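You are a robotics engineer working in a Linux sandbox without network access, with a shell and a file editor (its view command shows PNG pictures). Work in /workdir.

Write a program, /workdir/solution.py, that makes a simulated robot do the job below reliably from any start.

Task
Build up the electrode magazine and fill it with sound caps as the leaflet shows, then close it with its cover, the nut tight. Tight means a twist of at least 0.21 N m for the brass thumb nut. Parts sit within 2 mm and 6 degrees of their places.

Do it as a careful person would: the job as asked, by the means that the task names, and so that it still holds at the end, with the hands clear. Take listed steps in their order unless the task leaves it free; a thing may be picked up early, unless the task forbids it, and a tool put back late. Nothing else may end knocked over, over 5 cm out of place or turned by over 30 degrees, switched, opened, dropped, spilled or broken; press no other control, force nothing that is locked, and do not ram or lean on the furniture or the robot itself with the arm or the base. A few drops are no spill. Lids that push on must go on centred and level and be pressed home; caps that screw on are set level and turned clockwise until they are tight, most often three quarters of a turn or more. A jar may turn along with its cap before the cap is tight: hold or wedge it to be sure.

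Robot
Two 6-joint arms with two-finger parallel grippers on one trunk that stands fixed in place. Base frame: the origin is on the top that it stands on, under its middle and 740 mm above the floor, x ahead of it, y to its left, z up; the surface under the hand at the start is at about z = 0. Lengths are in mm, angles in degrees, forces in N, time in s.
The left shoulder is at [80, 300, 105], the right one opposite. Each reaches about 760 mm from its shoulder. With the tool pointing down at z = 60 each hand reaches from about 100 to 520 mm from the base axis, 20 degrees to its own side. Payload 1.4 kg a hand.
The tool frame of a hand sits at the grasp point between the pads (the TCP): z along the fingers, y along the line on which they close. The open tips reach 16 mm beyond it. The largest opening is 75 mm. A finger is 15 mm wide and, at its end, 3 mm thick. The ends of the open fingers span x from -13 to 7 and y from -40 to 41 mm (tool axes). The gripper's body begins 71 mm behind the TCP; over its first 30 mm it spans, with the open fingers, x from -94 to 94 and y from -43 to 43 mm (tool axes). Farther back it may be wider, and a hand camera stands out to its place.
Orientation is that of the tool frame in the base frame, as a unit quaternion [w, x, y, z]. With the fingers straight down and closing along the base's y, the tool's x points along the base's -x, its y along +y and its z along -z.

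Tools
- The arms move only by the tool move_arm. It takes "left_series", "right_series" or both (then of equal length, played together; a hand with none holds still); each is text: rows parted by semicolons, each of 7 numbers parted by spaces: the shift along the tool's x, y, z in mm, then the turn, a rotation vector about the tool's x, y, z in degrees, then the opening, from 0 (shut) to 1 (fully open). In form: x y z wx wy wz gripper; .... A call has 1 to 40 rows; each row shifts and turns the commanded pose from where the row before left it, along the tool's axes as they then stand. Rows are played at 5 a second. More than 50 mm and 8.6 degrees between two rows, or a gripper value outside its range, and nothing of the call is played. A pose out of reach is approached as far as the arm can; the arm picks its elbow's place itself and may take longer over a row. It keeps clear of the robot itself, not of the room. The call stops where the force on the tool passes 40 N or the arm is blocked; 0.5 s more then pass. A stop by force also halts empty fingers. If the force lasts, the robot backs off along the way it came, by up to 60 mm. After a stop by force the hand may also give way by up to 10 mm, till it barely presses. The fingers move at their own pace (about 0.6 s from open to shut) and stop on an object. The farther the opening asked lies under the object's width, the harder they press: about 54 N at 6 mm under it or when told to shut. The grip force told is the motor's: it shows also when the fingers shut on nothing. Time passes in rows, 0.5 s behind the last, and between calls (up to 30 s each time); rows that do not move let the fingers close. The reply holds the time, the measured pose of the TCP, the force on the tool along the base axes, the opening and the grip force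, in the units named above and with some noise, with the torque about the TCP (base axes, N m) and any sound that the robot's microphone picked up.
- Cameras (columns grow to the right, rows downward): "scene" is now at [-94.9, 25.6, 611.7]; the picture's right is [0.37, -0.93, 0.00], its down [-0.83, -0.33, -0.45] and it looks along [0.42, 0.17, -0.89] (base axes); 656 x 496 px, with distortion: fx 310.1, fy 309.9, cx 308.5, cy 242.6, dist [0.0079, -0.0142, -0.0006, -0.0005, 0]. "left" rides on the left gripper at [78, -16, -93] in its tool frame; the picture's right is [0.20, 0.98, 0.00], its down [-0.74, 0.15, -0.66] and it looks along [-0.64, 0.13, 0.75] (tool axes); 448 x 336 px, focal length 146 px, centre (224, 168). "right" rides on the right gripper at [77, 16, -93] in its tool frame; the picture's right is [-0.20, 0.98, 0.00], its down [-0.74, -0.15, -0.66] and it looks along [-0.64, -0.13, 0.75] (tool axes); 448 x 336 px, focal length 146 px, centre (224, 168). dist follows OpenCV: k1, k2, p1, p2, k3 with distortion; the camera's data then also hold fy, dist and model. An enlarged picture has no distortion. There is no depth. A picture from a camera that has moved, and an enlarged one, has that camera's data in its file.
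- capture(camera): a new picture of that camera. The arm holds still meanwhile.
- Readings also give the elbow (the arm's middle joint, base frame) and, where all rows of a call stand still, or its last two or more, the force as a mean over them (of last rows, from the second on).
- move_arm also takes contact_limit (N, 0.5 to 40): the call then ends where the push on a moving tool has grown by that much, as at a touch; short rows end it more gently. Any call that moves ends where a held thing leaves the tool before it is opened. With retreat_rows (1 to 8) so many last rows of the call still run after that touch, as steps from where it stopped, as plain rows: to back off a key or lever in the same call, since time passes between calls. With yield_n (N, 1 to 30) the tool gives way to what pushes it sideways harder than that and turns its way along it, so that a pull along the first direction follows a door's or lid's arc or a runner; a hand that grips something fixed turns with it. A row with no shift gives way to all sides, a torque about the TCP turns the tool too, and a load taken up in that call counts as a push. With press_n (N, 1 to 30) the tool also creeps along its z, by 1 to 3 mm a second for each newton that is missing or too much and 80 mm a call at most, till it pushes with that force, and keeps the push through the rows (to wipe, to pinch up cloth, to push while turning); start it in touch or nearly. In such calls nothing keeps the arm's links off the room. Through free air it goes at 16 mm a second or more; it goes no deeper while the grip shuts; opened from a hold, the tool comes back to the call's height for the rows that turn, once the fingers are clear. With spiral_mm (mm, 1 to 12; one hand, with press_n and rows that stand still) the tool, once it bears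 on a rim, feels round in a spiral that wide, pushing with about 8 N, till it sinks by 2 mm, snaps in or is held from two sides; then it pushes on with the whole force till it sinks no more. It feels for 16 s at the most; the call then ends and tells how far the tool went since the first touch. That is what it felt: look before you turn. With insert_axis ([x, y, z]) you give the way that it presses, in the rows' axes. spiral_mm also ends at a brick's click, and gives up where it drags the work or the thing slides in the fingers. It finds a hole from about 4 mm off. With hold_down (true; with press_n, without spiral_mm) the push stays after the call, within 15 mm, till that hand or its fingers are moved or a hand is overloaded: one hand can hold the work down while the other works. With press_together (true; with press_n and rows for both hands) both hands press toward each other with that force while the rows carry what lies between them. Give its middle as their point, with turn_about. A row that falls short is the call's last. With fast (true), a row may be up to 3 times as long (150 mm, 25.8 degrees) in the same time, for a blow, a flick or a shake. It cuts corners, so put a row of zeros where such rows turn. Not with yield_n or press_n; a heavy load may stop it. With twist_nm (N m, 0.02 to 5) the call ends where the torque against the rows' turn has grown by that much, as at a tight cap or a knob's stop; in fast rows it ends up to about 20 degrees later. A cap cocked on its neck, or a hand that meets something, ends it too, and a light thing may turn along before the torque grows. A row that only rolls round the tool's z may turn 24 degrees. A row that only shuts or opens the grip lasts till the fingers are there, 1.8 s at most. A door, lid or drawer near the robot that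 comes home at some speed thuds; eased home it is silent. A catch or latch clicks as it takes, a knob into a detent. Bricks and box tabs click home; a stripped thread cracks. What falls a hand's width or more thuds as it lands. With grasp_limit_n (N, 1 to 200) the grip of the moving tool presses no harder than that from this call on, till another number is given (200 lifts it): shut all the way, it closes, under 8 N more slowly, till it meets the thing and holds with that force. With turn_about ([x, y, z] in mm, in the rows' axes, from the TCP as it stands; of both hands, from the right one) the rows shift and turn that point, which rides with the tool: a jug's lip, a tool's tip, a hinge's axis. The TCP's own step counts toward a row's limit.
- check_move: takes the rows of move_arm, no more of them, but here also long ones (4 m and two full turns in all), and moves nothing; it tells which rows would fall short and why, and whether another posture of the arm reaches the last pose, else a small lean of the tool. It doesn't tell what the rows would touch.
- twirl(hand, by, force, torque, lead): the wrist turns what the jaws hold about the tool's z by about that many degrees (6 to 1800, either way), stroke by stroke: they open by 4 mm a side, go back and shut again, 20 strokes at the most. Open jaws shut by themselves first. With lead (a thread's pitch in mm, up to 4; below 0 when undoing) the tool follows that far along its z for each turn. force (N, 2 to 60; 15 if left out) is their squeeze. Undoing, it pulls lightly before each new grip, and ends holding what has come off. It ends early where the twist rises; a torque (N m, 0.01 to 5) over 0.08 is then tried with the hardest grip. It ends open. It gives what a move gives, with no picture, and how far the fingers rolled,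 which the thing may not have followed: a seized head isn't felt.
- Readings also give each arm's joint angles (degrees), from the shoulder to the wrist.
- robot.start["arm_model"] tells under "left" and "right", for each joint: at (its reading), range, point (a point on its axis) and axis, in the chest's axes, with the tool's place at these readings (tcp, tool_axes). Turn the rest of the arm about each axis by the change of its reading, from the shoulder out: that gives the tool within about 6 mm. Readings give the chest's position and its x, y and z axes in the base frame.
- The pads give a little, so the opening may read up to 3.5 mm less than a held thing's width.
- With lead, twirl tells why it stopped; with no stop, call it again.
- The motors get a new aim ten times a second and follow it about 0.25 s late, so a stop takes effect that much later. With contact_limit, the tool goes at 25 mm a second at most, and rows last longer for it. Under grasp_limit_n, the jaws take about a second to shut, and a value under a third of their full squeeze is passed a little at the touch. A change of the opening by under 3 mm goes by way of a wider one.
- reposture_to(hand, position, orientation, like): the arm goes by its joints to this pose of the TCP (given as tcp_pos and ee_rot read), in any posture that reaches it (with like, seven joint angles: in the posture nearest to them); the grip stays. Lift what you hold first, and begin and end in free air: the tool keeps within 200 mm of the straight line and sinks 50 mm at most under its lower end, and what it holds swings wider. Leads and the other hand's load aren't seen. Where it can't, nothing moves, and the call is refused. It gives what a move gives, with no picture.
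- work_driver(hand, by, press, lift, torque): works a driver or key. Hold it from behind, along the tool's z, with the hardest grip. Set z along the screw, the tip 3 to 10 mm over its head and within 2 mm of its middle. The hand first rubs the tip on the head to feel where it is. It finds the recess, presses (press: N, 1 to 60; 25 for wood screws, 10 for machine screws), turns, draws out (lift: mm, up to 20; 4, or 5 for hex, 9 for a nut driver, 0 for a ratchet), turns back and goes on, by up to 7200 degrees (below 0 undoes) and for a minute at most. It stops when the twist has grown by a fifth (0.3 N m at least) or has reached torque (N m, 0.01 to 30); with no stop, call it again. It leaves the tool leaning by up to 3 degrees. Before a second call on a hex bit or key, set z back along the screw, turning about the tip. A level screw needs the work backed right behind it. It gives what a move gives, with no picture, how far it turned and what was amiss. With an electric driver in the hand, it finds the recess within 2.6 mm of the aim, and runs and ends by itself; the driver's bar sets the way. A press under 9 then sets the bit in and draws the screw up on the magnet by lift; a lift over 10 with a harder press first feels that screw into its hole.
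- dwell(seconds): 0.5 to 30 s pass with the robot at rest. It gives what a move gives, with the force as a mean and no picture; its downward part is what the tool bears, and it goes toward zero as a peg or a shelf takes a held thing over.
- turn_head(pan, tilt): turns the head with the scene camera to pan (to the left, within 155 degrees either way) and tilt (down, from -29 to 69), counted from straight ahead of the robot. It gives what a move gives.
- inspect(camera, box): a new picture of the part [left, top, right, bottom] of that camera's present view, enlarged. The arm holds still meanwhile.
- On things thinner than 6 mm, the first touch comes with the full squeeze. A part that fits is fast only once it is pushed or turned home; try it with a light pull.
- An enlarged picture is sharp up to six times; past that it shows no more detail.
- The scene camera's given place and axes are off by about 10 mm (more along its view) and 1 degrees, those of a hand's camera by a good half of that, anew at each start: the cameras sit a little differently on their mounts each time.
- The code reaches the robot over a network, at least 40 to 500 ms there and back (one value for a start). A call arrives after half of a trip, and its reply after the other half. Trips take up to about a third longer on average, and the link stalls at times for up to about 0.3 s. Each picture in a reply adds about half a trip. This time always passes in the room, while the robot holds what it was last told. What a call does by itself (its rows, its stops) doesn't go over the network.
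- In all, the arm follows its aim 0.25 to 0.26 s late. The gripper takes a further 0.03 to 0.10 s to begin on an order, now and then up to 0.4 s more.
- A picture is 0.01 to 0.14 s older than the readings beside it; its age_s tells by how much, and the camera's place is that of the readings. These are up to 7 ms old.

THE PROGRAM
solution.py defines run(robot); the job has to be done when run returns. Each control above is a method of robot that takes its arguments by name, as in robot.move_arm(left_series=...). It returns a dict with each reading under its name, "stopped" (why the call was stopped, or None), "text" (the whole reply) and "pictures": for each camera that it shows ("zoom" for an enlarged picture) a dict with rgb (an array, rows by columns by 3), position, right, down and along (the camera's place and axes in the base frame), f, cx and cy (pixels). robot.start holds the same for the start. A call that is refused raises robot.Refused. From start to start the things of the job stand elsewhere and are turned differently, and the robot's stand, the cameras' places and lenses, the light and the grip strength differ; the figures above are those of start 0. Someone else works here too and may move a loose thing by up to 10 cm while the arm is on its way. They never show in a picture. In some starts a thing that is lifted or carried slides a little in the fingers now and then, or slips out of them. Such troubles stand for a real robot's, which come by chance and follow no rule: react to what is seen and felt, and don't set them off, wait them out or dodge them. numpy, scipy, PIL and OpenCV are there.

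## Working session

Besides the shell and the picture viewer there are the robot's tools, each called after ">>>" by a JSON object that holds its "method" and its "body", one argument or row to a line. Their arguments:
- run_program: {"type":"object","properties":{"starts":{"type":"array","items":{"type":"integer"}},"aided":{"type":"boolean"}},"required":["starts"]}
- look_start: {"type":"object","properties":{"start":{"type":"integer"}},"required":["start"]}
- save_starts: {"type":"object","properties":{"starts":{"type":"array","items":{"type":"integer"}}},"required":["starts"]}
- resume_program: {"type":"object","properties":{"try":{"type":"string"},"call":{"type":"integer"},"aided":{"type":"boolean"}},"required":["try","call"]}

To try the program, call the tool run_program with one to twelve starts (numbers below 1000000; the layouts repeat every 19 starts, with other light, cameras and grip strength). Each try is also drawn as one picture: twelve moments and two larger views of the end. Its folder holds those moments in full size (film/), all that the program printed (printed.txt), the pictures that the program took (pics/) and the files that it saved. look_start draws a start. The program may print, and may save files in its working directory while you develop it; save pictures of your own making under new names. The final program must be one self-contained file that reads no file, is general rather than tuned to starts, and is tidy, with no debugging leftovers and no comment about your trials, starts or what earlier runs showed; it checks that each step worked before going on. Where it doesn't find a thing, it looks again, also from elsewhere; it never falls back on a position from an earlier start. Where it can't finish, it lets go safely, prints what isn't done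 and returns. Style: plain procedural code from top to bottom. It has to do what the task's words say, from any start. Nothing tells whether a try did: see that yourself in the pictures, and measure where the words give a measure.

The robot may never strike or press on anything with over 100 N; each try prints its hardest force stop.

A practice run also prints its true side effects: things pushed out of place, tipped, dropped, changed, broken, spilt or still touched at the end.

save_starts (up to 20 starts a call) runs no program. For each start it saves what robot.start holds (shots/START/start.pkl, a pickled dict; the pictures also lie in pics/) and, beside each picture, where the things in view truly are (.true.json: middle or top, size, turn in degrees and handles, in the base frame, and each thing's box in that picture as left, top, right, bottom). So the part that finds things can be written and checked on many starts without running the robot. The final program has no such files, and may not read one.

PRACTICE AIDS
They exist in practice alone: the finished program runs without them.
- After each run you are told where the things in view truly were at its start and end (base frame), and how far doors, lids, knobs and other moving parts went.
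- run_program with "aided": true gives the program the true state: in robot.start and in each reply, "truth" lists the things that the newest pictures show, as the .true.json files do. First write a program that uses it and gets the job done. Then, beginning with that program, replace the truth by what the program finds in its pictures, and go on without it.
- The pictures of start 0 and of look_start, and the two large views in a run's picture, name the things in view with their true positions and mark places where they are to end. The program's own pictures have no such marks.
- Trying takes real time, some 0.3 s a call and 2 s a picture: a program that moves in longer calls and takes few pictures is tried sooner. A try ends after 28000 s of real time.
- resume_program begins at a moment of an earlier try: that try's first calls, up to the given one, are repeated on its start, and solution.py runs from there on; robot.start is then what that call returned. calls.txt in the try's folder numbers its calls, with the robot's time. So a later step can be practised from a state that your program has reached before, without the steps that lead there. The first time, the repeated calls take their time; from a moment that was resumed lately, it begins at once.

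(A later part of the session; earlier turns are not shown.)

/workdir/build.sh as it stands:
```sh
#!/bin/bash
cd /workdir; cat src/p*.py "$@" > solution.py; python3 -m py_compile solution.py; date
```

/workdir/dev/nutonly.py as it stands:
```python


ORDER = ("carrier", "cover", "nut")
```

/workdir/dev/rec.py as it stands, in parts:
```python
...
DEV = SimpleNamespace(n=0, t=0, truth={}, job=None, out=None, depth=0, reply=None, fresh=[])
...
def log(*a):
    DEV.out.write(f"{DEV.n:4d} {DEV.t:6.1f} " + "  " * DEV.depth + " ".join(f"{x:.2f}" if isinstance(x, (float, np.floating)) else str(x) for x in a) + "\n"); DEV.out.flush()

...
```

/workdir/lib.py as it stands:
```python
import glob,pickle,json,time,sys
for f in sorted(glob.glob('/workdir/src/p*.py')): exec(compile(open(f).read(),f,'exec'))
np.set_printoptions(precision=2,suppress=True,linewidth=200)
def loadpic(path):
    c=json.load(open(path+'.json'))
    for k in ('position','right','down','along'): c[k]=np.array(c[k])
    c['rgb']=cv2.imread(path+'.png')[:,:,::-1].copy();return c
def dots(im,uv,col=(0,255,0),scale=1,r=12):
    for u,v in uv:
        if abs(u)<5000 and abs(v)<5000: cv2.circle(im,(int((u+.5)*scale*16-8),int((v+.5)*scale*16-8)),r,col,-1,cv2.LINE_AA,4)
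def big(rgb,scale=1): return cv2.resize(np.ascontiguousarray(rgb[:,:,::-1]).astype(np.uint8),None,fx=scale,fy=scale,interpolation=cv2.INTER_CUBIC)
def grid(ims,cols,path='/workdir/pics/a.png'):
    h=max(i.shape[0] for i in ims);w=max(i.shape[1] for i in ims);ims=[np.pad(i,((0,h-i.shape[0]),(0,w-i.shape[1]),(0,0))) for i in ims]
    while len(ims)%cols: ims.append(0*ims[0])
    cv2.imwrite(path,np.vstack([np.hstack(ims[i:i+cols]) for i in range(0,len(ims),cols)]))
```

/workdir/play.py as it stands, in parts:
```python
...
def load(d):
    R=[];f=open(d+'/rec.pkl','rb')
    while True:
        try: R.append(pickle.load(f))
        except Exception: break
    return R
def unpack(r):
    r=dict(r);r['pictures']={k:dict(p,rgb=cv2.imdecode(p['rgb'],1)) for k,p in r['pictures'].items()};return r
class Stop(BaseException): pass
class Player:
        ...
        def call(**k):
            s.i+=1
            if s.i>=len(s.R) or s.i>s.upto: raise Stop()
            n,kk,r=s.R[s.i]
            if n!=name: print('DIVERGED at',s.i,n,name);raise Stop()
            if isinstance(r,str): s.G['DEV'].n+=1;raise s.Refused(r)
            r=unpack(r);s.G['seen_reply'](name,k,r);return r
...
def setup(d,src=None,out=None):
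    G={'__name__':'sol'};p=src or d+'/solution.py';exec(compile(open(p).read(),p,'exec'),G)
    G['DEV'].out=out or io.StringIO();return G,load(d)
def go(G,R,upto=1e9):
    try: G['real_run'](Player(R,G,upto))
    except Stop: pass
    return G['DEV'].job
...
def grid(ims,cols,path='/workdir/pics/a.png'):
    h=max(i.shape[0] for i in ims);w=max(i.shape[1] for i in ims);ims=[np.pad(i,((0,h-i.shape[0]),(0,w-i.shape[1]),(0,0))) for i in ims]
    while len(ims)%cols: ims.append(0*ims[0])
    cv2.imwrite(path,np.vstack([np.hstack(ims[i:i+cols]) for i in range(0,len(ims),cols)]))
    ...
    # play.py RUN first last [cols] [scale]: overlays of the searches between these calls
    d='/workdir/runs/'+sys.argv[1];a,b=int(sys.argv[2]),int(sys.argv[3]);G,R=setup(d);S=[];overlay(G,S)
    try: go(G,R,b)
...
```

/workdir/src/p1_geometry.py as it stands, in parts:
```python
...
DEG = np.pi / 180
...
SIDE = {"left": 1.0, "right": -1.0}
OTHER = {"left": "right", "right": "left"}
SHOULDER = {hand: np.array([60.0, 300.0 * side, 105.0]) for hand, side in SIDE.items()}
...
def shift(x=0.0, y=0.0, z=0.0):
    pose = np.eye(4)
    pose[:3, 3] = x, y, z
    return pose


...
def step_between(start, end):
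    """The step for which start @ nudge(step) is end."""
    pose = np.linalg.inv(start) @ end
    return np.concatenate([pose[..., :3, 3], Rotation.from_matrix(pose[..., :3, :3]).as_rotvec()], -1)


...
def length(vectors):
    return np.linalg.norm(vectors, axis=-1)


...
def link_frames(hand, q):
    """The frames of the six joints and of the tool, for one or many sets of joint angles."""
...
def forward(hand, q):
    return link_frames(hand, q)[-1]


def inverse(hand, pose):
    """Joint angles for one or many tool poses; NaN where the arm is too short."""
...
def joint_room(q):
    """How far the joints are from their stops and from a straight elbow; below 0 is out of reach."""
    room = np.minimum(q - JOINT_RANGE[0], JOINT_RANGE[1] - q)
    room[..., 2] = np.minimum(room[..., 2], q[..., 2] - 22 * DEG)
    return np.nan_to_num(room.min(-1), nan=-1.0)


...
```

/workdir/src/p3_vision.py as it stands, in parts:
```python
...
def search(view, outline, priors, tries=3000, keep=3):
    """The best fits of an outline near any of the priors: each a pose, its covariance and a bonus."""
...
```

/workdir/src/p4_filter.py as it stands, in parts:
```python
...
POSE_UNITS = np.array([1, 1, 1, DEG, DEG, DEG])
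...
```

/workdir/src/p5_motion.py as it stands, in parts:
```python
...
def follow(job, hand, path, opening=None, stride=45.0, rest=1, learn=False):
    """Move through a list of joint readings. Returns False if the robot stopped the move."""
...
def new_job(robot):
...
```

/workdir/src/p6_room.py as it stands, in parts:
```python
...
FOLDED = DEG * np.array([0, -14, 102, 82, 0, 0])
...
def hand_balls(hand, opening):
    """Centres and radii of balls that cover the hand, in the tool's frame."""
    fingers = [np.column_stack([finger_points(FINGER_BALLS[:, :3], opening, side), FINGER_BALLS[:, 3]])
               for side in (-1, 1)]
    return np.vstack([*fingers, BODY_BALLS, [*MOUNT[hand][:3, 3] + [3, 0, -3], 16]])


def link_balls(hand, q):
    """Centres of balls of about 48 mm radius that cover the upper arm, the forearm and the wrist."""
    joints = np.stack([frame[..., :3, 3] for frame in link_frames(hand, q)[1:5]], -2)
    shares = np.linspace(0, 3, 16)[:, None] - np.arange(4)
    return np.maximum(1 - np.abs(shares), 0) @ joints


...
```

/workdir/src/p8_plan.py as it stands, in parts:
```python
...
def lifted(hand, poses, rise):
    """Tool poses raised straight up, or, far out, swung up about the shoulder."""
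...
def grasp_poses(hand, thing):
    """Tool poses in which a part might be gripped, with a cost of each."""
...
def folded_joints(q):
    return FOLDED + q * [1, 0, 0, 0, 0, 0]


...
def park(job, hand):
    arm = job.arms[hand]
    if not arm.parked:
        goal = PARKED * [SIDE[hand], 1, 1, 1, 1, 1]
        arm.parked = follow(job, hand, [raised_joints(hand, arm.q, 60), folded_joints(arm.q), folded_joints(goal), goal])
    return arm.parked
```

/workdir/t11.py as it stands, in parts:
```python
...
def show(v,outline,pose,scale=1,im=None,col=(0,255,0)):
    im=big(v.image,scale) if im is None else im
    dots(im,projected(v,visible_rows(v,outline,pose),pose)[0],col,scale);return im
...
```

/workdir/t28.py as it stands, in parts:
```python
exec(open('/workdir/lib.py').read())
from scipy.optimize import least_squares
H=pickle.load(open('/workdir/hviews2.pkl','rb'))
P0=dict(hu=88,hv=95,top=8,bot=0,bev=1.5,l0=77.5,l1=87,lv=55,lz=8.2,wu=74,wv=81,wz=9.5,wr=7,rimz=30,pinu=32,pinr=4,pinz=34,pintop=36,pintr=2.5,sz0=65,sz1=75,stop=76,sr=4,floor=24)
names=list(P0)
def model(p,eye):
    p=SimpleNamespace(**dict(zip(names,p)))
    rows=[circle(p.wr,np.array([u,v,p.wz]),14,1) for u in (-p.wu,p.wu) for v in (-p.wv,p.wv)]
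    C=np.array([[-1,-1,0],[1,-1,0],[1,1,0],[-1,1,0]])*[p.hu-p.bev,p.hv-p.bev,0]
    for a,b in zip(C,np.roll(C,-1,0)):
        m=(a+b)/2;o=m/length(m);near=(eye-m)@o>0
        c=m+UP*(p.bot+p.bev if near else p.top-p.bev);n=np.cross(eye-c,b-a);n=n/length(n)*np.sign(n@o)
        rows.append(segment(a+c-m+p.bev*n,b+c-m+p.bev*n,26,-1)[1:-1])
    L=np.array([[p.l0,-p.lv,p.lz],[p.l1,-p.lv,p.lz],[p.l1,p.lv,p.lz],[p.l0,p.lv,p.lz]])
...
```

```bash
cd /workdir; grep -v 'survey\|calibrate' runs/017_start6/log.txt | awk '$1>272' | cut -c1-420 | head -50; echo; grep -v 'survey\|calibrate' runs/017_start2/log.txt | awk '/plan_grasp -> nut/{f=1} f' | cut -c1-200 | head -12; grep -v 'survey\|calibrate' runs/017_start11/log.txt | awk '/plan_grasp -> nut/{f=1} f' | cut -c1-200 | head -30
```

```text
 273  323.9   look_at_part -> sup 0.59 surp 1.20 n 119 [-1.1  1.   0.4  0.1 -0.   0. ] nut [264.4  -7.5   8.9] lean 0.00 true [264.0, -14.0, 9.0] tilt 0
 275  327.4   move_tool -> True [12 45] miss [ 0.7 -0.2  0.3] F [-0.7, 0.1, -5.3]
 276  327.4   look_at_held -> sup 0.64 surp 0.11 n 79 [ 0.1 -0.2  0.1 -0.2 -0.1 -0. ] rel [ -12.9 -195.4   46.3] lean 0.24 yaw -70.77 open 31.00 true [265.0, -13.0, 55.0] tilt 0
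 276  327.4 pick -> held
 276  327.4 seat_part right
 276  327.4   put_in right
 279  333.5     look_at_magazine -> sup 0.81 surp 4.25 n 253 [ 0.5 -1.7  0.7 -0.2 -0.   0. ] rel [ -1.8  -0.5 106. ] lean 1.02 yaw 120.18 open 31.00 true [392.0, -157.0, 117.0] tilt 1
 280  333.5     look_at_held -> sup 0.59 surp 0.02 n 79 [-0.1 -0.   0.  -0.1  0.   0. ] rel [ -1.7  -0.5 105.9] lean 0.93 yaw 120.15 open 31.00 true [392.0, -157.0, 117.0] tilt 1
 281  335.9     move_tool -> True [20 14] miss [-2.2  2.   0.6] F [9.5, 4.7, 1.7]
 282  335.9     look_at_magazine -> sup 0.80 surp 3.54 n 244 [-0.6  0.7 -0.   0.1  0.1  0. ] rel [ 0.7 -3.4 88.3] lean 0.32 yaw 120.16 open 31.00 true [388.0, -156.0, 99.0] tilt 1
 283  338.8     move_tool -> True [11.  0.] miss [-0.4  0.5  2.5] F [8.7, 3.6, 1.4]
 284  338.8     look_at_magazine -> sup 0.81 surp 0.85 n 242 [ 0.   0.3 -0.1  0.1  0.   0. ] rel [-0.2 -0.7 76.4] lean 0.26 yaw 119.96 open 31.00 true [391.0, -157.0, 87.0] tilt 0
 285  338.8     look_at_held -> sup 0.59 surp 0.03 n 79 [-0.2 -0.   0.1 -0.1  0.2  0. ] rel [-0.1 -0.8 76.5] lean 0.12 yaw 119.96 open 31.00 true [391.0, -157.0, 87.0] tilt 0
 286  341.0     move_tool -> True [23] miss [-1.5  0.3 -1.6] F [-6.7, -2.1, -3.6]
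 287  341.0     look_at_magazine -> sup 0.80 surp 3.45 n 250 [ 0.7 -0.4  0.3 -0.  -0.1  0. ] rel [ 0.2 -0.9 94.6] lean 0.12 yaw 119.95 open 31.00 true [391.0, -158.0, 105.0] tilt 0
 288  341.0     look_at_held -> sup 0.57 surp 0.05 n 79 [-0.  -0.   0.  -0.2  0.1  0. ] rel [ 0.3 -0.9 94.7] lean 0.17 yaw 119.95 open 31.00 true [391.0, -158.0, 105.0] tilt 0
 289  343.0     move_tool -> True [20 14] miss [-1.8 -0.1 -0.2] F [7.5, 3.6, 1.8]
 290  343.0     look_at_magazine -> sup 0.81 surp 3.66 n 245 [-0.8  0.5 -0.1  0.1  0.1  0. ] rel [ 2.  -1.6 87.5] lean 0.48 yaw 119.93 open 31.00 true [389.0, -158.0, 98.0] tilt 1
 291  345.7     move_tool -> True [11.  0.] miss [-1.9  0.   1.5] F [8.6, 4.0, 2.3]
 292  345.7     look_at_magazine -> sup 0.82 surp 1.39 n 241 [-0.  -0.4 -0.  -0.1  0.  -0. ] rel [ 1.7 -1.1 75.2] lean 0.25 yaw 120.09 open 31.00 true [390.0, -159.0, 86.0] tilt 0
 293  345.7     look_at_held -> sup 0.60 surp 0.02 n 78 [ 0.1 -0.  -0.1  0.1 -0.2 -0. ] rel [ 1.6 -1.  75.1] lean 0.09 yaw 120.08 open 31.00 true [390.0, -159.0, 86.0] tilt 0
 293  345.7   put_in -> True
 294  368.1   STOPPED twirl the grip shut on nothing [-0.8, 0.0, -0.9] [2.9, 0.2, 2.3]
 294  368.1   TWIRL ['fingers rolled: 60.0', 'strokes: 1', 'stopped: the grip shut on nothing'] [[2.9, 0.2, 2.3], [0.0, 0.02, 0.03]]
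 295  368.1   look_at_magazine -> none rel [-0.5 -1.3 62.4] lean 0.70 yaw 38.33 open 7.40 true [361.0, -104.0, 58.0] tilt 175
 296  368.1   look_at_held -> sup 0.44 surp 7.83 n 86 [-4.6  1.2 -9.4  1.  -0.2  0. ] rel [-4.9 -3.3 53. ] lean 0.50 yaw 38.33 open 7.40 true [361.0, -104.0, 58.0] tilt 175
 297  443.2   TWIRL ['fingers rolled: 3.0', 'strokes: 3'] [[2.3, 1.8, 2.6], [-0.12, 0.02, 0.07]]
 298  443.2   look_at_magazine -> sup 0.56 surp 5.06 n 279 [-0.7  0.5 -0.2  0.   0.   0. ] rel [-2.6 -1.3 38. ] lean 1.63 yaw 35.92 open 74.50 true [362.0, -106.0, 61.0] tilt 179
 299  443.2   look_at_held -> sup 0.41 surp 10.84 n 98 [ 1.1 -1.  11.  -3.4 -1.1 -0. ] rel [-0.8 -1.5 48.9] lean 2.21 yaw 35.91 open 74.50 true [362.0, -106.0, 61.0] tilt 179
 300  498.8   STOPPED twirl the arm has no room for the strokes [0.0, 0.8, 0.0] [3.4, 2.4, 2.9]
 300  498.8   TWIRL ['fingers rolled: 3.0', 'strokes: 3', 'stopped: the arm has no room for the strokes'] [[3.4, 2.4, 2.9], [-0.17, 0.1, 0.07]]
 301  498.8   look_at_magazine -> sup 0.62 surp 12.62 n 257 [-0.5  0.3 -0.   0.1  0.1 -0. ] rel [-0.2 -1.9 48.8] lean 2.24 yaw 62.32 open 33.40 true [364.0, -107.0, 62.0] tilt 180
 302  498.8   look_at_held -> sup 0.57 surp 1.39 n 83 [-2.   0.6  2.4  1.7  2.6  0.1] rel [-1.8 -3.3 51.3] lean 3.17 yaw 62.31 open 33.40 true [364.0, -107.0, 62.0] tilt 180
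 303  558.3   TWIRL ['fingers rolled: 3.0', 'strokes: 3'] [[-4.4, -0.3, -1.0], [0.01, -0.14, 0.03]]
 304  558.3   look_at_magazine -> sup 0.48 surp 14.62 n 264 [ 0.2  0.6  0.2  0.1 -0.   0. ] rel [-0.3 -1.4 52.5] lean 3.95 yaw 34.88 open 74.60 true [378.0, -101.0, 61.0] tilt 179
 305  558.3   look_at_held -> sup 0.48 surp 1.92 n 119 [-1.4  2.  -1.   0.9 -1.8 -0.3] rel [-2.6 -0.7 51.5] lean 1.95 yaw 34.60 open 74.60 true [378.0, -101.0, 61.0] tilt 179
 306  611.1   STOPPED twirl the arm has no room for the strokes [-1.0, 1.9, 0.9] [-2.0, 0.3, 0.9]
 306  611.1   TWIRL ['fingers rolled: 3.0', 'strokes: 3', 'stopped: the arm has no room for the strokes'] [[-2.0, 0.3, 0.9], [-0.02, -0.11, 0.04]]
 307  611.1   look_at_magazine -> sup 0.64 surp 12.55 n 257 [-0.1 -0.6  0.1 -0.1  0.  -0. ] rel [-1.9  0.4 51.9] lean 2.28 yaw 34.13 open 32.60 true [377.0, -101.0, 61.0] tilt 178
 308  611.1   look_at_held -> sup 0.56 surp 2.00 n 88 [-2.2 -1.7  0.   1.1  0.2  0.4] rel [-2.9 -2.1 52.1] lean 2.05 yaw 34.54 open 32.60 true [377.0, -102.0, 61.0] tilt 178
 309  639.0   STOPPED twirl the arm has no room for the strokes [-0.2, 0.3, -0.1] [7.1, 1.7, 3.6]
 309  639.0   TWIRL ['fingers rolled: 3.0', 'strokes: 3', 'stopped: the arm has no room for the strokes'] [[7.1, 1.7, 3.6], [-0.1, 0.04, 0.06]]
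 310  639.0   look_at_magazine -> sup 0.54 surp 7.14 n 265 [-0.4  0.1  0.   0.   0.1 -0. ] rel [-6.8 -4.2 52.3] lean 3.81 yaw 34.30 open 32.60 true [381.0, -102.0, 62.0] tilt 180
 311  639.0   look_at_held -> sup 0.55 surp 1.60 n 83 [ 4.1  0.5 -0.2  1.4  0.3 -0.1] rel [-3.6 -1.5 51.8] lean 3.49 yaw 34.20 open 32.60 true [381.0, -102.0, 62.0] tilt 180
 312  708.7   TWIRL ['fingers rolled: 3.0', 'strokes: 3'] [[7.0, 2.2, 1.6], [-0.07, 0.06, 0.02]]
 313  708.7   look_at_magazine -> sup 0.57 surp 9.59 n 258 [-0.3 -0.4 -0.1 -0.1  0.1 -0. ] rel [ 1.8 -0.3 53. ] lean 4.63 yaw 32.71 open 74.90 true [374.0, -106.0, 62.0] tilt 180
 314  708.7   look_at_held -> sup 0.44 surp 5.26 n 119 [-5.   2.5 -1.2  1.3 -4.4 -0.2] rel [-3.8 -1.1 52.1] lean 0.15 yaw 32.59 open 74.90 true [374.0, -106.0, 62.0] tilt 180
 314  708.7   let_go right
 317  713.3     move_tool -> True [12 25 45] miss [-1.1 -0.1  0.4] F [-0.5, 0.4, -3.0]
 317  713.3   let_go -> True

  92  118.1 plan_grasp -> nut [ 392.1 -102.5    9. ] lean 0.00 right tilt 0.00 q [25.2 28.6 92.2 59.7  0.2 97.1]
  92  118.1 pick right
  95  122.0   look_at_part -> sup 0.47 surp 0.43 n 119 [-0.1  1.7 -0.5 -0.   0.1  0. ] nut [ 392.3 -100.6    8.9] lean 0.00 true [393.0, -93.0, 9.0] tilt 0
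  96  124.1   move_tool -> True [30 16] miss [0.  1.  0.2] F [0.4, -0.9, 3.7]
  97  124.1   look_at_part -> none nut [ 392.3 -100.6    8.9] lean 0.00 true [393.0, -93.0, 9.0] tilt 0
  98  126.3   move_tool -> True [45] miss [-0.4 -0.5  0.5] F [0.2, 0.3, -3.8]
  98  126.3 pick -> lost
 155  179.8 plan_grasp -> nut [ 394.7 -103.1    9. ] lean 0.00 right tilt 0.00 q [25.  29.1 91.6 59.9  0.2 97.2]
 155  179.8 pick right
 159  192.1   look_at_part -> sup 0.50 surp 5.13 n 119 [-1.6  1.6 -1.9 -0.1  0.3  0. ] nut [ 394.2 -101.1    8.9] lean 0.00 true [393.0, -93.0, 9.0] tilt 0
 160  194.2   move_tool -> True [30 16] miss [-0.4 -0.9 -0.1] F [-1.2, -1.1, 1.8]
 161  194.2   look_at_part -> none nut [ 394.2 -101.1    8.9] lean 0.00 true [393.0, -93.0, 9.0] tilt 0
 132  208.1 plan_grasp -> nut [597.2  90.4   9. ] lean 0.00 left tilt 37.00 q [-19.5  51.2  59.   36.8  11.3  20.1]
 132  208.1 pick left
 135  211.7   look_at_part -> sup 0.46 surp 0.24 n 133 [ 2.5 -1.   0.1  0.  -0.  -0. ] nut [599.5  89.4   9. ] lean 0.00 true [596.0, 90.0, 9.0] tilt 0
 136  214.6   move_tool -> True [30 16] miss [ 0.7 -1.7  5. ] F [-11.1, 3.0, -1.2]
 137  214.6   look_at_part -> sup 0.37 surp 0.28 n 139 [-0.7  0.4 -0.2  0.  -0.  -0. ] nut [598.8  89.8   8.9] lean 0.00 true [596.0, 90.0, 9.0] tilt 0
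 138  217.2   move_tool -> True [8 0] miss [-0.1 -2.4  0.5] F [0.1, -0.3, 2.8]
 139  217.2   look_at_part -> sup 0.43 surp 0.30 n 143 [-0.3  0.1  0.3 -0.  -0.  -0. ] nut [598.4  89.9   9. ] lean 0.01 true [596.0, 90.0, 9.0] tilt 0
 140  219.8   move_tool -> True [0] miss [ 1.6 -1.  -0.5] F [9.2, -3.9, -0.1]
 141  219.8   look_at_part -> sup 0.43 surp 5.15 n 143 [ 2.7 -0.9  1.  -0.1 -0.1  0. ] nut [600.5  89.3   9.1] lean 0.01 true [596.0, 90.0, 9.0] tilt 0
 143  224.6   move_tool -> True [12 45] miss [-1.1  0.5 -5.2] F [12.8, -5.0, 0.9]
 144  224.6   look_at_held -> sup 0.49 surp 1.53 n 111 [-1.8  0.3  0.3 -0.4 -0.4  0. ] rel [-198.7 -129.    40.6] lean 4.39 yaw -176.27 open 30.70 true [601.0, 89.0, 49.0] tilt 4
 144  224.6 pick -> held
 144  224.6 seat_part left
 144  224.6   set_down left
 147  232.9     move_tool -> True [20.   8.  -0.5] miss [ 0.1 -0.5 -0.3] F [-0.1, -2.6, 4.2]
 147  232.9     let_go left
 149  236.8       move_tool -> True [12 25 45] miss [-0.6 -0.7 -0.4] F [-0.6, 2.6, -3.8]
 149  236.8     let_go -> True
 149  236.8   set_down -> True
 149  236.8 seat_part -> True
 149  236.8 plan_grasp -> nut [264. 424.   9.] lean 0.00 left tilt 0.00 q [ 23.    6.1 122.1  53.5  -2.8  34.3]
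 149  236.8 pick left
 152  241.6   look_at_part -> none nut [264. 424.   9.] lean 0.00 true [263.0, 419.0, 9.0] tilt 0
 152  241.6 pick -> lost
 178  274.7 plan_grasp -> nut [267.4 422.8   9. ] lean 0.01 left tilt 0.00 q [ 22.4   6.6 121.6  53.5  -2.8  34.4]
 178  274.7 pick left
 181  285.0   look_at_part -> none nut [267.4 422.8   9. ] lean 0.01 true [263.0, 419.0, 9.0] tilt 0
 181  285.0 pick -> lost
 207  320.8 plan_grasp -> nut [267.2 422.7   9. ] lean 0.01 left tilt 0.00 q [ 22.4   6.6 121.6  53.5  -2.8  34.4]
 207  320.8 pick left
```

```bash
cd /workdir; cat > show.py <<'EOF'
# show.py RUN scale cols call... : raw pictures of these calls
from play import *
R=load('/workdir/runs/'+sys.argv[1]);sc=float(sys.argv[2]);ims=[]
for n in map(int,sys.argv[4:]):
    im=cv2.resize(unpack(R[n][2])['pictures']['zoom']['rgb'][:,:,::-1].copy(),None,fx=sc,fy=sc,interpolation=cv2.INTER_CUBIC);cv2.putText(im,str(n),(4,16),0,.5,(0,255,255),1,cv2.LINE_AA);ims.append(im)
grid(ims,int(sys.argv[3]))
EOF
python3 play.py 017_start6 104 146 4
```

```text
17
```

View /workdir/pics/a.png

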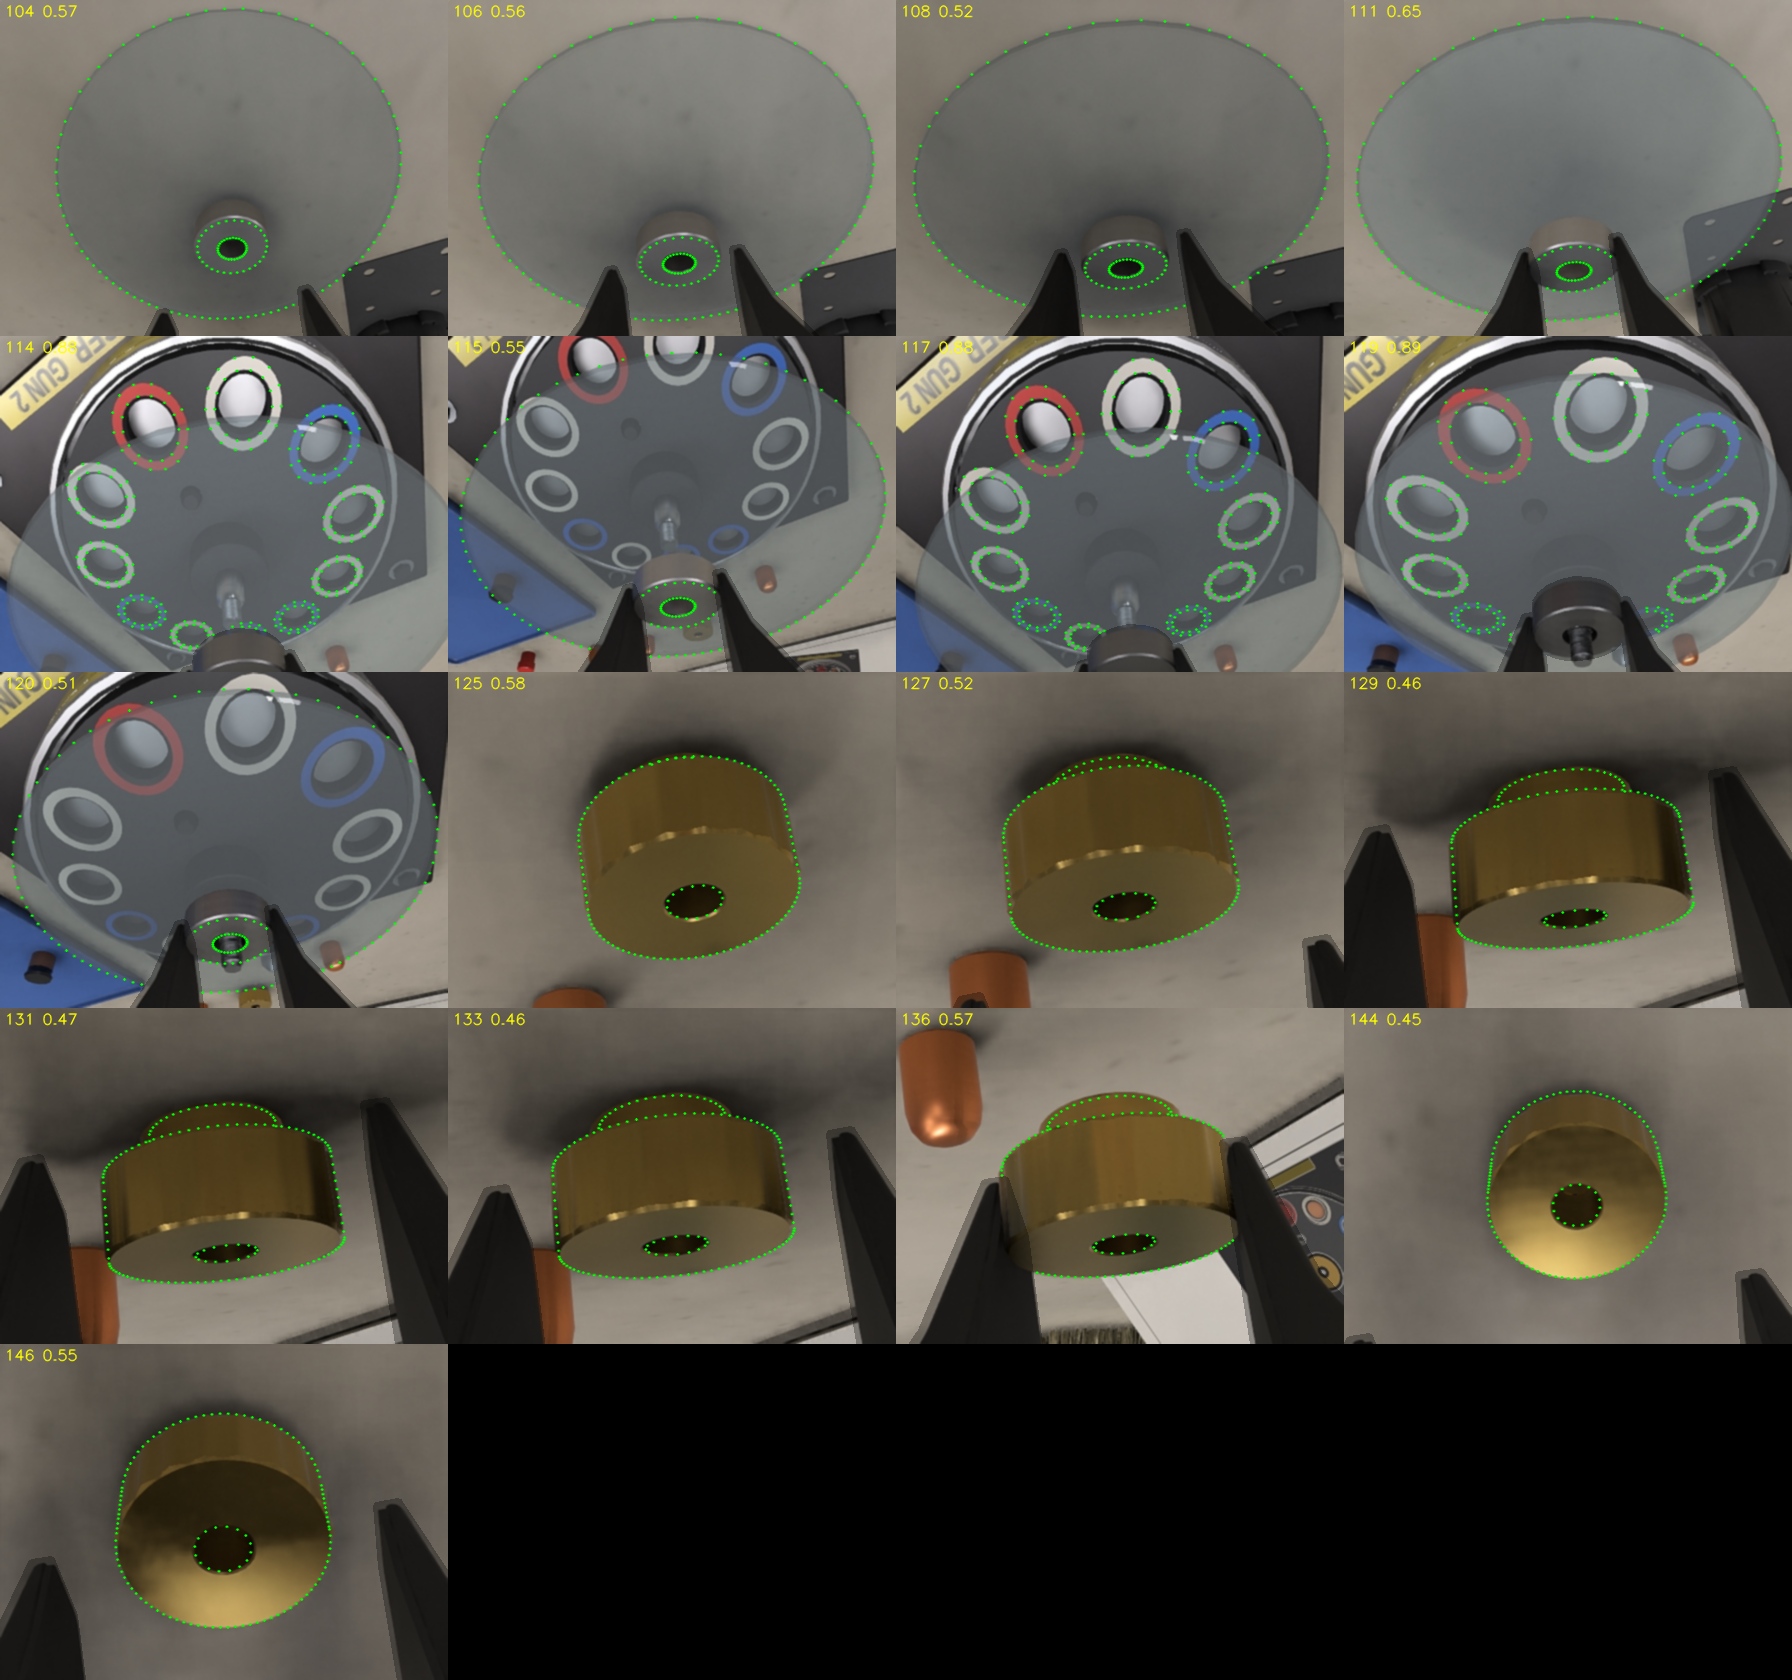

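```bash
cd /workdir
cat > dev/exp10.py <<'EOF'


import pickle
def run(robot):
    job=new_job(robot);rng=np.random.default_rng(int(robot.start['left_tcp_pos'][2]*10));out=[]
    hand='right' if robot.start['left_tcp_pos'][2]*10%2<1 else 'left';S=SIDE[hand]
    park(job,OTHER[hand]);follow(job,hand,[folded_joints(job.arms[hand].q),FOLDED-S*DEG*30*np.eye(6)[0]]);arm=job.arms[hand]
    while len(out)<700:
        zone=rng.choice(3,p=[.6,.2,.2]);c=(SHOULDER[hand],np.zeros(3),SHOULDER[OTHER[hand]])[zone]*[1,1,0]
        r=rng.uniform(*((75,190),(60,170),(60,150))[zone]);a=rng.uniform(-2,2)
        thing=SimpleNamespace(kind='copper',pose=shift(*(c+[r*np.cos(a),r*np.sin(a),rng.uniform(-8,8)])))
        tools,_=grasp_poses(hand,thing);q=inverse(hand,tools);h=inverse(hand,lifted(hand,tools,45));g=np.flatnonzero((joint_room(q)>DEG)&(joint_room(h)>DEG))
        if not len(g): continue
        i=rng.choice(g);grip=rng.choice([.4,.65])
        Q=np.vstack([np.linspace(arm.command,folded_joints(h[i]),6,endpoint=False),np.linspace(folded_joints(h[i]),h[i],22,endpoint=False),np.linspace(h[i],q[i],12)]);P=forward(hand,Q)
        rows=';'.join(' '.join(f'{v:.4f}' for v in (*s/POSE_UNITS,grip)) for s in step_between(P[:-1],P[1:]))
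        try: t=robot.check_move(**{hand+'_series':rows})['text']
        except robot.Refused as e: t='REFUSED '+str(e)
        out.append((hand,grip,zone,Q,t))
    pickle.dump(out,open('log.pkl','wb'))
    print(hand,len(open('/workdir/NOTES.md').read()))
EOF
./build.sh dev/exp10.py
cat > mkstate.py <<'EOF'
# mkstate.py RUN N : job state after call N of a recorded try -> dev/state.py (for resume_program)
from play import *
import base64,zlib
G,R=setup('/workdir/runs/'+sys.argv[1]);job=go(G,R,int(sys.argv[2]));job.robot=None;job.wides={};job.room=None
open('/workdir/dev/state.py','w').write("\n\nimport base64, zlib, pickle\ndef load_job(robot):\n    job = pickle.loads(zlib.decompress(base64.b64decode(%r)))\n    job.robot = robot; DEV.job = job; DEV.n = %s\n    return job\n"%(base64.b64encode(zlib.compress(pickle.dumps(job))),sys.argv[2]))
print(os.path.getsize('/workdir/dev/state.py'))
EOF
```

```text
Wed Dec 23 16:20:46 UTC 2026
```

>>> {"method": "run_program", "body": {
  "starts": [1,2,4,8],
  "aided": true
}}

```text
start 1: the program ran to its end; ended at 262 s after 704 calls; force stops 0; side effects: none; picture: runs/018_start1/film.png
truly, at the start (base frame, mm): black cap carrier middle [241.0, 49.0, 13.0], turned -177.0 degrees; red end stop middle [394.0, -143.0, 11.0], turned -99.0 degrees; domed copper cap middle [117.0, -147.0, 11.0], turned 77.0 degrees; domed copper cap middle [474.0, -221.0, 11.0], turned -20.0 degrees; pointed silver cap middle [207.0, -603.0, 12.0], turned 123.0 degrees; domed copper cap middle [344.0, -595.0, 11.0], turned -139.0 degrees; pointed silver cap middle [299.0, -588.0, 12.0], turned -36.0 degrees; domed copper cap middle [436.0, -306.0, 11.0], turned -40.0 degrees; domed copper cap middle [425.0,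 -208.0, 11.0], turned 25.0 degrees; pointed silver cap middle [184.0, -303.0, 8.0], turned -168.0 degrees; domed copper cap middle [413.0, -258.0, 11.0], turned 64.0 degrees; clear magazine cover middle [317.0, 264.0, 8.0], turned 127.0 degrees; brass thumb nut middle [150.0, -258.0, 9.0], turned -6.0 degrees; burnt welding cap middle [299.0, -353.0, 14.0], turned -90.0 degrees; blue cap tray middle [275.0, -425.0, 5.0], turned -90.0 degrees; burnt welding cap middle [251.0, -449.0, 14.0], turned -90.0 degrees
truly, at the end (base frame, mm): black cap carrier middle [241.0, 49.0, 13.0], turned -177.0 degrees; red end stop middle [394.0, -143.0, 11.0], turned -99.0 degrees; domed copper cap middle [117.0, -147.0, 11.0], turned 77.0 degrees; domed copper cap middle [474.0, -221.0, 11.0], turned -20.0 degrees; pointed silver cap middle [207.0, -603.0, 12.0], turned 123.0 degrees; domed copper cap middle [344.0, -595.0, 11.0], turned -139.0 degrees; pointed silver cap middle [196.0, -455.0, 16.0], turned 17.0 degrees; pointed silver cap middle [299.0, -588.0, 12.0], turned -36.0 degrees; domed copper cap middle [436.0, -306.0, 11.0], turned -40.0 degrees; domed copper cap middle [425.0, -208.0, 11.0], turned 25.0 degrees; pointed silver cap middle [184.0, -303.0, 8.0], turned -168.0 degrees; domed copper cap middle [413.0, -258.0, 11.0], turned 64.0 degrees; clear magazine cover middle [317.0, 264.0, 8.0], turned 127.0 degrees; brass thumb nut middle [150.0, -258.0, 9.0], turned -6.0 degrees
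left 3128

start 2: the program ran to its end; ended at 118 s after 704 calls; force stops 0; side effects: none; picture: runs/018_start2/film.png
truly, at the start (base frame, mm): black cap carrier middle [179.0, -5.0, 13.0], turned 3.0 degrees; red end stop middle [161.0, -404.0, 11.0], turned 19.0 degrees; domed copper cap middle [470.0, -399.0, 11.0], turned 119.0 degrees; domed copper cap middle [472.0, -356.0, 11.0], turned 43.0 degrees; pointed silver cap middle [198.0, -126.0, 12.0], turned 23.0 degrees; domed copper cap middle [391.0, -492.0, 15.0], turned -163.0 degrees; pointed silver cap middle [385.0, -629.0, 12.0], turned -157.0 degrees; pointed silver cap middle [460.0, -573.0, 12.0], turned 136.0 degrees; domed copper cap middle [510.0, -457.0, 11.0], turned -29.0 degrees; domed copper cap middle [281.0, -647.0, 11.0], turned 76.0 degrees; pointed silver cap middle [449.0, -206.0, 12.0], turned 125.0 degrees; domed copper cap middle [334.0, -460.0, 15.0], turned 141.0 degrees; clear magazine cover middle [269.0, 183.0, 8.0], turned 169.0 degrees; brass thumb nut middle [393.0, -93.0, 9.0], turned -34.0 degrees; burnt welding cap middle [301.0, -499.0, 14.0], turned -90.0 degrees; blue cap tray middle [325.0, -475.0, 5.0], turned -90.0 degrees
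truly, at the end (base frame, mm): black cap carrier middle [179.0, -5.0, 13.0], turned 3.0 degrees; red end stop middle [161.0, -404.0, 11.0], turned 19.0 degrees; domed copper cap middle [470.0, -399.0, 11.0], turned 119.0 degrees; domed copper cap middle [472.0, -356.0, 11.0], turned 43.0 degrees; pointed silver cap middle [198.0, -126.0, 12.0], turned 23.0 degrees; domed copper cap middle [391.0, -492.0, 15.0], turned -163.0 degrees; pointed silver cap middle [385.0, -629.0, 12.0], turned -157.0 degrees; pointed silver cap middle [460.0, -573.0, 12.0], turned 136.0 degrees; domed copper cap middle [510.0, -457.0, 11.0], turned -29.0 degrees; domed copper cap middle [281.0, -647.0, 11.0], turned 76.0 degrees; pointed silver cap middle [449.0, -206.0, 12.0], turned 125.0 degrees; domed copper cap middle [334.0, -460.0, 15.0], turned 141.0 degrees; clear magazine cover middle [269.0, 183.0, 8.0], turned 169.0 degrees; brass thumb nut middle [393.0, -93.0, 9.0], turned -34.0 degrees
left 3128

start 4: the program ran to its end; ended at 347 s after 704 calls; force stops 0; side effects: none; picture: runs/018_start4/film.png
truly, at the start (base frame, mm): black cap carrier middle [154.0, -177.0, 13.0], turned -53.0 degrees; red end stop middle [543.0, -406.0, 15.0], turned 6.0 degrees; domed copper cap middle [768.0, -151.0, 11.0], turned -89.0 degrees; domed copper cap middle [512.0, -109.0, 11.0], turned -30.0 degrees; pointed silver cap middle [652.0, -79.0, 12.0], turned 70.0 degrees; domed copper cap middle [546.0, -301.0, 15.0], turned -41.0 degrees; pointed silver cap middle [680.0, -453.0, 12.0], turned -17.0 degrees; pointed silver cap middle [527.0, -483.0, 12.0], turned 65.0 degrees; domed copper cap middle [235.0, -273.0, 11.0], turned -167.0 degrees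; domed copper cap middle [277.0, -210.0, 11.0], turned 57.0 degrees; pointed silver cap middle [280.0, -264.0, 12.0], turned 85.0 degrees; domed copper cap middle [325.0, -322.0, 11.0], turned 98.0 degrees; clear magazine cover middle [271.0, 182.0, 8.0], turned 140.0 degrees; brass thumb nut middle [547.0, -29.0, 9.0], turned 165.0 degrees; vacuum flask middle [375.0, 530.0, 127.0], turned -45.0 degrees; leaflet middle [654.0, 219.0, 133.0], turned -45.0 degrees
truly, at the end (base frame, mm): black cap carrier middle [154.0, -177.0, 13.0], turned -53.0 degrees; red end stop middle [543.0, -406.0, 15.0], turned 6.0 degrees; domed copper cap middle [768.0, -151.0, 11.0], turned -89.0 degrees; domed copper cap middle [512.0, -109.0, 11.0], turned -30.0 degrees; pointed silver cap middle [652.0, -79.0, 12.0], turned 70.0 degrees; domed copper cap middle [546.0, -301.0, 15.0], turned -41.0 degrees; pointed silver cap middle [680.0, -453.0, 12.0], turned -17.0 degrees; pointed silver cap middle [527.0, -483.0, 12.0], turned 65.0 degrees; domed copper cap middle [235.0, -273.0, 11.0], turned -167.0 degrees; domed copper cap middle [277.0, -210.0, 11.0], turned 57.0 degrees; pointed silver cap middle [280.0, -264.0, 12.0], turned 85.0 degrees; domed copper cap middle [325.0, -322.0, 11.0], turned 98.0 degrees; clear magazine cover middle [271.0, 182.0, 8.0], turned 140.0 degrees; brass thumb nut middle [547.0, -29.0, 9.0], turned 165.0 degrees; blue cap tray middle [566.0, -318.0, 5.0], turned -45.0 degrees; burnt welding cap middle [566.0, -352.0, 14.0], turned -45.0 degrees
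right 3128

start 8: the program ran to its end; ended at 233 s after 704 calls; force stops 0; side effects: none; picture: runs/018_start8/film.png
truly, at the start (base frame, mm): black cap carrier middle [195.0, 8.0, 13.0], turned 4.0 degrees; red end stop middle [439.0, -196.0, 11.0], turned -4.0 degrees; domed copper cap middle [474.0, -193.0, 11.0], turned 94.0 degrees; pointed silver cap middle [396.0, -452.0, 16.0], turned -118.0 degrees; domed copper cap middle [499.0, -248.0, 11.0], turned 114.0 degrees; pointed silver cap middle [159.0, -558.0, 12.0], turned -112.0 degrees; pointed silver cap middle [314.0, -117.0, 12.0], turned 62.0 degrees; domed copper cap middle [155.0, -453.0, 11.0], turned 80.0 degrees; domed copper cap middle [210.0, -277.0, 11.0], turned -121.0 degrees; pointed silver cap middle [458.0, -362.0, 8.0], turned -54.0 degrees; domed copper cap middle [363.0, -556.0, 15.0], turned -130.0 degrees; clear magazine cover middle [452.0, 173.0, 8.0], turned -18.0 degrees; brass thumb nut middle [507.0, -107.0, 9.0], turned -65.0 degrees; burnt welding cap middle [356.0, -416.0, 14.0], turned -86.0 degrees; blue cap tray middle [337.0, -489.0, 5.0], turned -86.0 degrees; burnt welding cap middle [314.0, -515.0, 14.0], turned -86.0 degrees
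truly, at the end (base frame, mm): black cap carrier middle [195.0, 8.0, 13.0], turned 4.0 degrees; red end stop middle [439.0, -196.0, 11.0], turned -4.0 degrees; domed copper cap middle [474.0, -193.0, 11.0], turned 94.0 degrees; pointed silver cap middle [396.0, -452.0, 16.0], turned -118.0 degrees; pointed silver cap middle [314.0, -117.0, 12.0], turned 62.0 degrees; domed copper cap middle [210.0, -277.0, 11.0], turned -121.0 degrees; pointed silver cap middle [458.0, -362.0, 8.0], turned -54.0 degrees; domed copper cap middle [363.0, -556.0, 15.0], turned -130.0 degrees; clear magazine cover middle [452.0, 173.0, 8.0], turned -18.0 degrees; brass thumb nut middle [507.0, -107.0, 9.0], turned -65.0 degrees; burnt welding cap middle [356.0, -416.0, 14.0], turned -86.0 degrees; blue cap tray middle [337.0, -489.0, 5.0], turned -86.0 degrees; burnt welding cap middle [314.0, -515.0, 14.0], turned -86.0 degrees
right 3128
```

```bash
cd /workdir; cat > t31.py <<'EOF'
exec(open('/workdir/lib.py').read())
import re,collections
from scipy.optimize import minimize
O=sum((pickle.load(open(f'runs/018_start{s}/log.pkl','rb')) for s in (1,2,4,8)),[])
O+=[('right',1.0,0,Q,t) for s in (1,2,3) for Q,t in pickle.load(open(f'runs/016_start{s}/log.pkl','rb'))]
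print(collections.Counter(re.findall(r'\(row \d+: ([^;]*);',t)[0] if 'short' in t else t[:30] for *_,t in O))
D=[]
for hand,grip,zone,Q,t in O:
    m=re.search(r'\(row (\d+): the arm would meet',t);M=np.array([-1,1,1,1,-1,-1]) if hand=='left' else 1
    if m: k=int(m.group(1));D+=[(Q[k]*M,grip,1,zone),(Q[k-1]*M,grip,0,zone)]
    elif 'every' in t: D.append((Q[-1]*M,grip,0,zone))
q=np.array([d[0] for d in D]);grip=np.array([d[1] for d in D]);y=np.array([d[2] for d in D]);zone=np.array([d[3] for d in D])
F=link_frames('right',q);S=SHOULDER['right']
B=np.array([hand_balls('right',75*g) for g in grip]);c=np.einsum('nij,nkj->nki',F[6][:,:3,:3],B[...,:3])+F[6][:,None,:3,3];r=B[0,:,3]
grp=np.r_[np.where(B[0,:70,2]>-15,0,1),np.full(9,2),3,4,4,5]
L=link_balls('right',q)[:,9:];c=np.concatenate([c,L],1);r=np.r_[r,np.full(7,40)];grp=np.r_[grp,np.full(7,6)]
keep=np.r_[[0,2,7,11,17,21,22,26,27,30,31,34],35+np.array([0,2,7,11,17,21,22,26,27,30,31,34]),np.arange(70,90)];c,r,grp=c[:,keep],r[keep],grp[keep]
loc=lambda T:np.einsum('nji,nkj->nki',T[:,:3,:3],c-T[:,None,:3,3])
c1,c2=loc(F[0]),loc(F[1])
def box(p,lo,hi): return length(np.maximum(np.maximum(np.array(lo)-p,p-np.array(hi)),0))
P0=dict(bx0=-20,bx1=20,by=20,bz=50,bm=45,pw=60,px=20,pz=0,pm=20,sx0=-10,sx1=20,sy=20,sz=0,sm=45,ux0=-5,ux1=5,uy=10,uz0=0,um=45,mx0=-40,mx1=0,my=0,mm=50,fr=70,fz=20,g1=0,g2=0,g3=0,g4=0,g5=0,g6=0)
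def parts(x):
    p=SimpleNamespace(**dict(zip(P0,x)));R=r+np.array([0,p.g1,p.g2,p.g3,p.g4,p.g5,p.g6])[grp];b=np.abs(c*[0,1,0])+c*[1,0,1]-[60,300,0]
    return np.stack([(box(b,(p.bx0,-p.by,-99),(p.bx1,p.by,p.bz))-p.bm-R).min(1),(box(b,(-p.px,-p.pw,-99),(p.px,p.pw,p.pz))-p.pm-R).min(1),
      (box(c1,(p.sx0,-p.sy,-30),(p.sx1,p.sy,p.sz))-p.sm-R).min(1),(box(c2,(p.ux0,-p.uy,p.uz0),(p.ux1,p.uy,264))-p.um-R)[:,grp<6].min(1),
      (box(c,(p.mx0,-p.my,-99),(p.mx1,p.my,700))-p.mm-R).min(1),(np.hypot(np.maximum(length(c[...,:2])-p.fr,0),np.maximum(c[...,2]-p.fz,0))-15-R).min(1)],1)
x0=np.array(list(P0.values()),float)
def soft(x,T): m=parts(x);return -T*np.log(np.exp(-m/T).sum(1))
x=x0
for T in (4,2.5,1.5):
    for it in range(7):
        m=soft(x,T);J=np.stack([(soft(x+.3*e,T)-m)/.3 for e in np.eye(len(x))],1);pr=1/(1+np.exp(np.clip(m/T,-40,40)));w=pr*(1-pr)+1e-4
        x=x-np.linalg.solve(J.T@(w[:,None]*J)/T**2+np.eye(len(x))*.05,J.T@(y-pr)/T+(x-x0)*.004)
    m=parts(x).min(1);print(T,'err',((m<0)!=y).mean().round(3),'bad',np.percentile(m[y==1],[50,90,99]),'ok',np.percentile(m[y==0],[1,10,50]))
print({k:round(float(v),1) for k,v in zip(P0,x)});print('which',np.bincount(parts(x).argmin(1)[y==1]))
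pickle.dump((q,grip,y,zone),open('selfcol.pkl','wb'))
EOF
time python3 t31.py
```

```text
Counter({"the arm would meet the robot's body": 2236, 'every row is in reach': 1353, 'the arm would meet the other arm': 201})
4 err 0.609 bad [-249.49 -222.37 -180.53] ok [-274.7  -265.36 -247.29]
2.5 err 0.391 bad [nan nan nan] ok [nan nan nan]
1.5 err 0.391 bad [nan nan nan] ok [nan nan nan]
{'bx0': nan, 'bx1': nan, 'by': nan, 'bz': nan, 'bm': nan, 'pw': nan, 'px': nan, 'pz': nan, 'pm': nan, 'sx0': nan, 'sx1': nan, 'sy': nan, 'sz': nan, 'sm': nan, 'ux0': nan, 'ux1': nan, 'uy': nan, 'uz0': nan, 'um': nan, 'mx0': nan, 'mx1': nan, 'my': nan, 'mm': nan, 'fr': nan, 'fz': nan, 'g1': nan, 'g2': nan, 'g3': nan, 'g4': nan, 'g5': nan, 'g6': nan}
which [2437]/workdir/t31.py:28: RuntimeWarning: overflow encountered in exp
  def soft(x,T): m=parts(x);return -T*np.log(np.exp(-m/T).sum(1))
/workdir/t31.py:32: RuntimeWarning: invalid value encountered in subtract
  m=soft(x,T);J=np.stack([(soft(x+.3*e,T)-m)/.3 for e in np.eye(len(x))],1);pr=1/(1+np.exp(np.clip(m/T,-40,40)));w=pr*(1-pr)+1e-4

real	0m38.199s
user	0m40.196s
sys	0m0.157s
```

```bash
cd /workdir; python3 - <<'EOF'
s=open('t31.py').read()
s=s[:s.index('def soft(')]+'''from scipy.optimize import least_squares
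def res(x):
    m=parts(x).min(1);return np.r_[np.maximum(np.where(y==1,m,-m)+1.5,0),.03*(x-x0)]
x=least_squares(res,x0+.01,loss='soft_l1',f_scale=3,diff_step=None,x_scale=10,max_nfev=25).x
m=parts(x).min(1);print('err',((m<0)!=y).mean().round(3),'bad',np.percentile(m[y==1],[50,90,99]),'ok',np.percentile(m[y==0],[1,10,50]))
print({k:round(float(v),1) for k,v in zip(P0,x)});print('which',np.bincount(parts(x).argmin(1)[y==1]))
w=parts(x).argmin(1)
for k in range(6):
    s=(w==k)&(y==1)
    if s.any(): print(k,s.sum(),np.percentile(m[s],[1,10,50,90,99]))
pickle.dump((q,grip,y,zone),open('selfcol.pkl','wb'))
'''
s=s.replace("if m: k=int(m.group(1));D+=","if m and int(m.group(1))>1: k=int(m.group(1));D+=")
open('t31.py','w').write(s)
EOF
time python3 t31.py
```

```text
Counter({"the arm would meet the robot's body": 2236, 'every row is in reach': 1353, 'the arm would meet the other arm': 201})
err 0.296 bad [-2.41  8.26 19.98] ok [-14.42  -5.05   6.36]
{'bx0': 466.9, 'bx1': -455.7, 'by': -177.5, 'bz': -201.3, 'bm': 604.4, 'pw': 61.4, 'px': 20.9, 'pz': 0.4, 'pm': 21.7, 'sx0': -10.0, 'sx1': -39.8, 'sy': -29.3, 'sz': -8.2, 'sm': -35.5, 'ux0': -5.0, 'ux1': -21.3, 'uy': -36.0, 'uz0': 15.3, 'um': 86.0, 'mx0': 134.9, 'mx1': -202.3, 'my': -171.5, 'mm': 251.3, 'fr': 32.7, 'fz': 84.4, 'g1': 3.5, 'g2': 5.0, 'g3': -9.7, 'g4': -5.2, 'g5': -11.7, 'g6': 10.5}
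which [ 673    0    0 1250  382  132]
0 673 [-24.17 -13.79  -1.98  10.69  22.06]
3 1250 [-16.01 -10.68  -2.46   6.17  16.61]
4 382 [-18.79 -12.61  -4.01   9.43  17.86]
5 132 [-21.63 -12.39   0.08  12.02  19.08]
real	0m36.328s
user	0m38.099s
sys	0m0.168s
```

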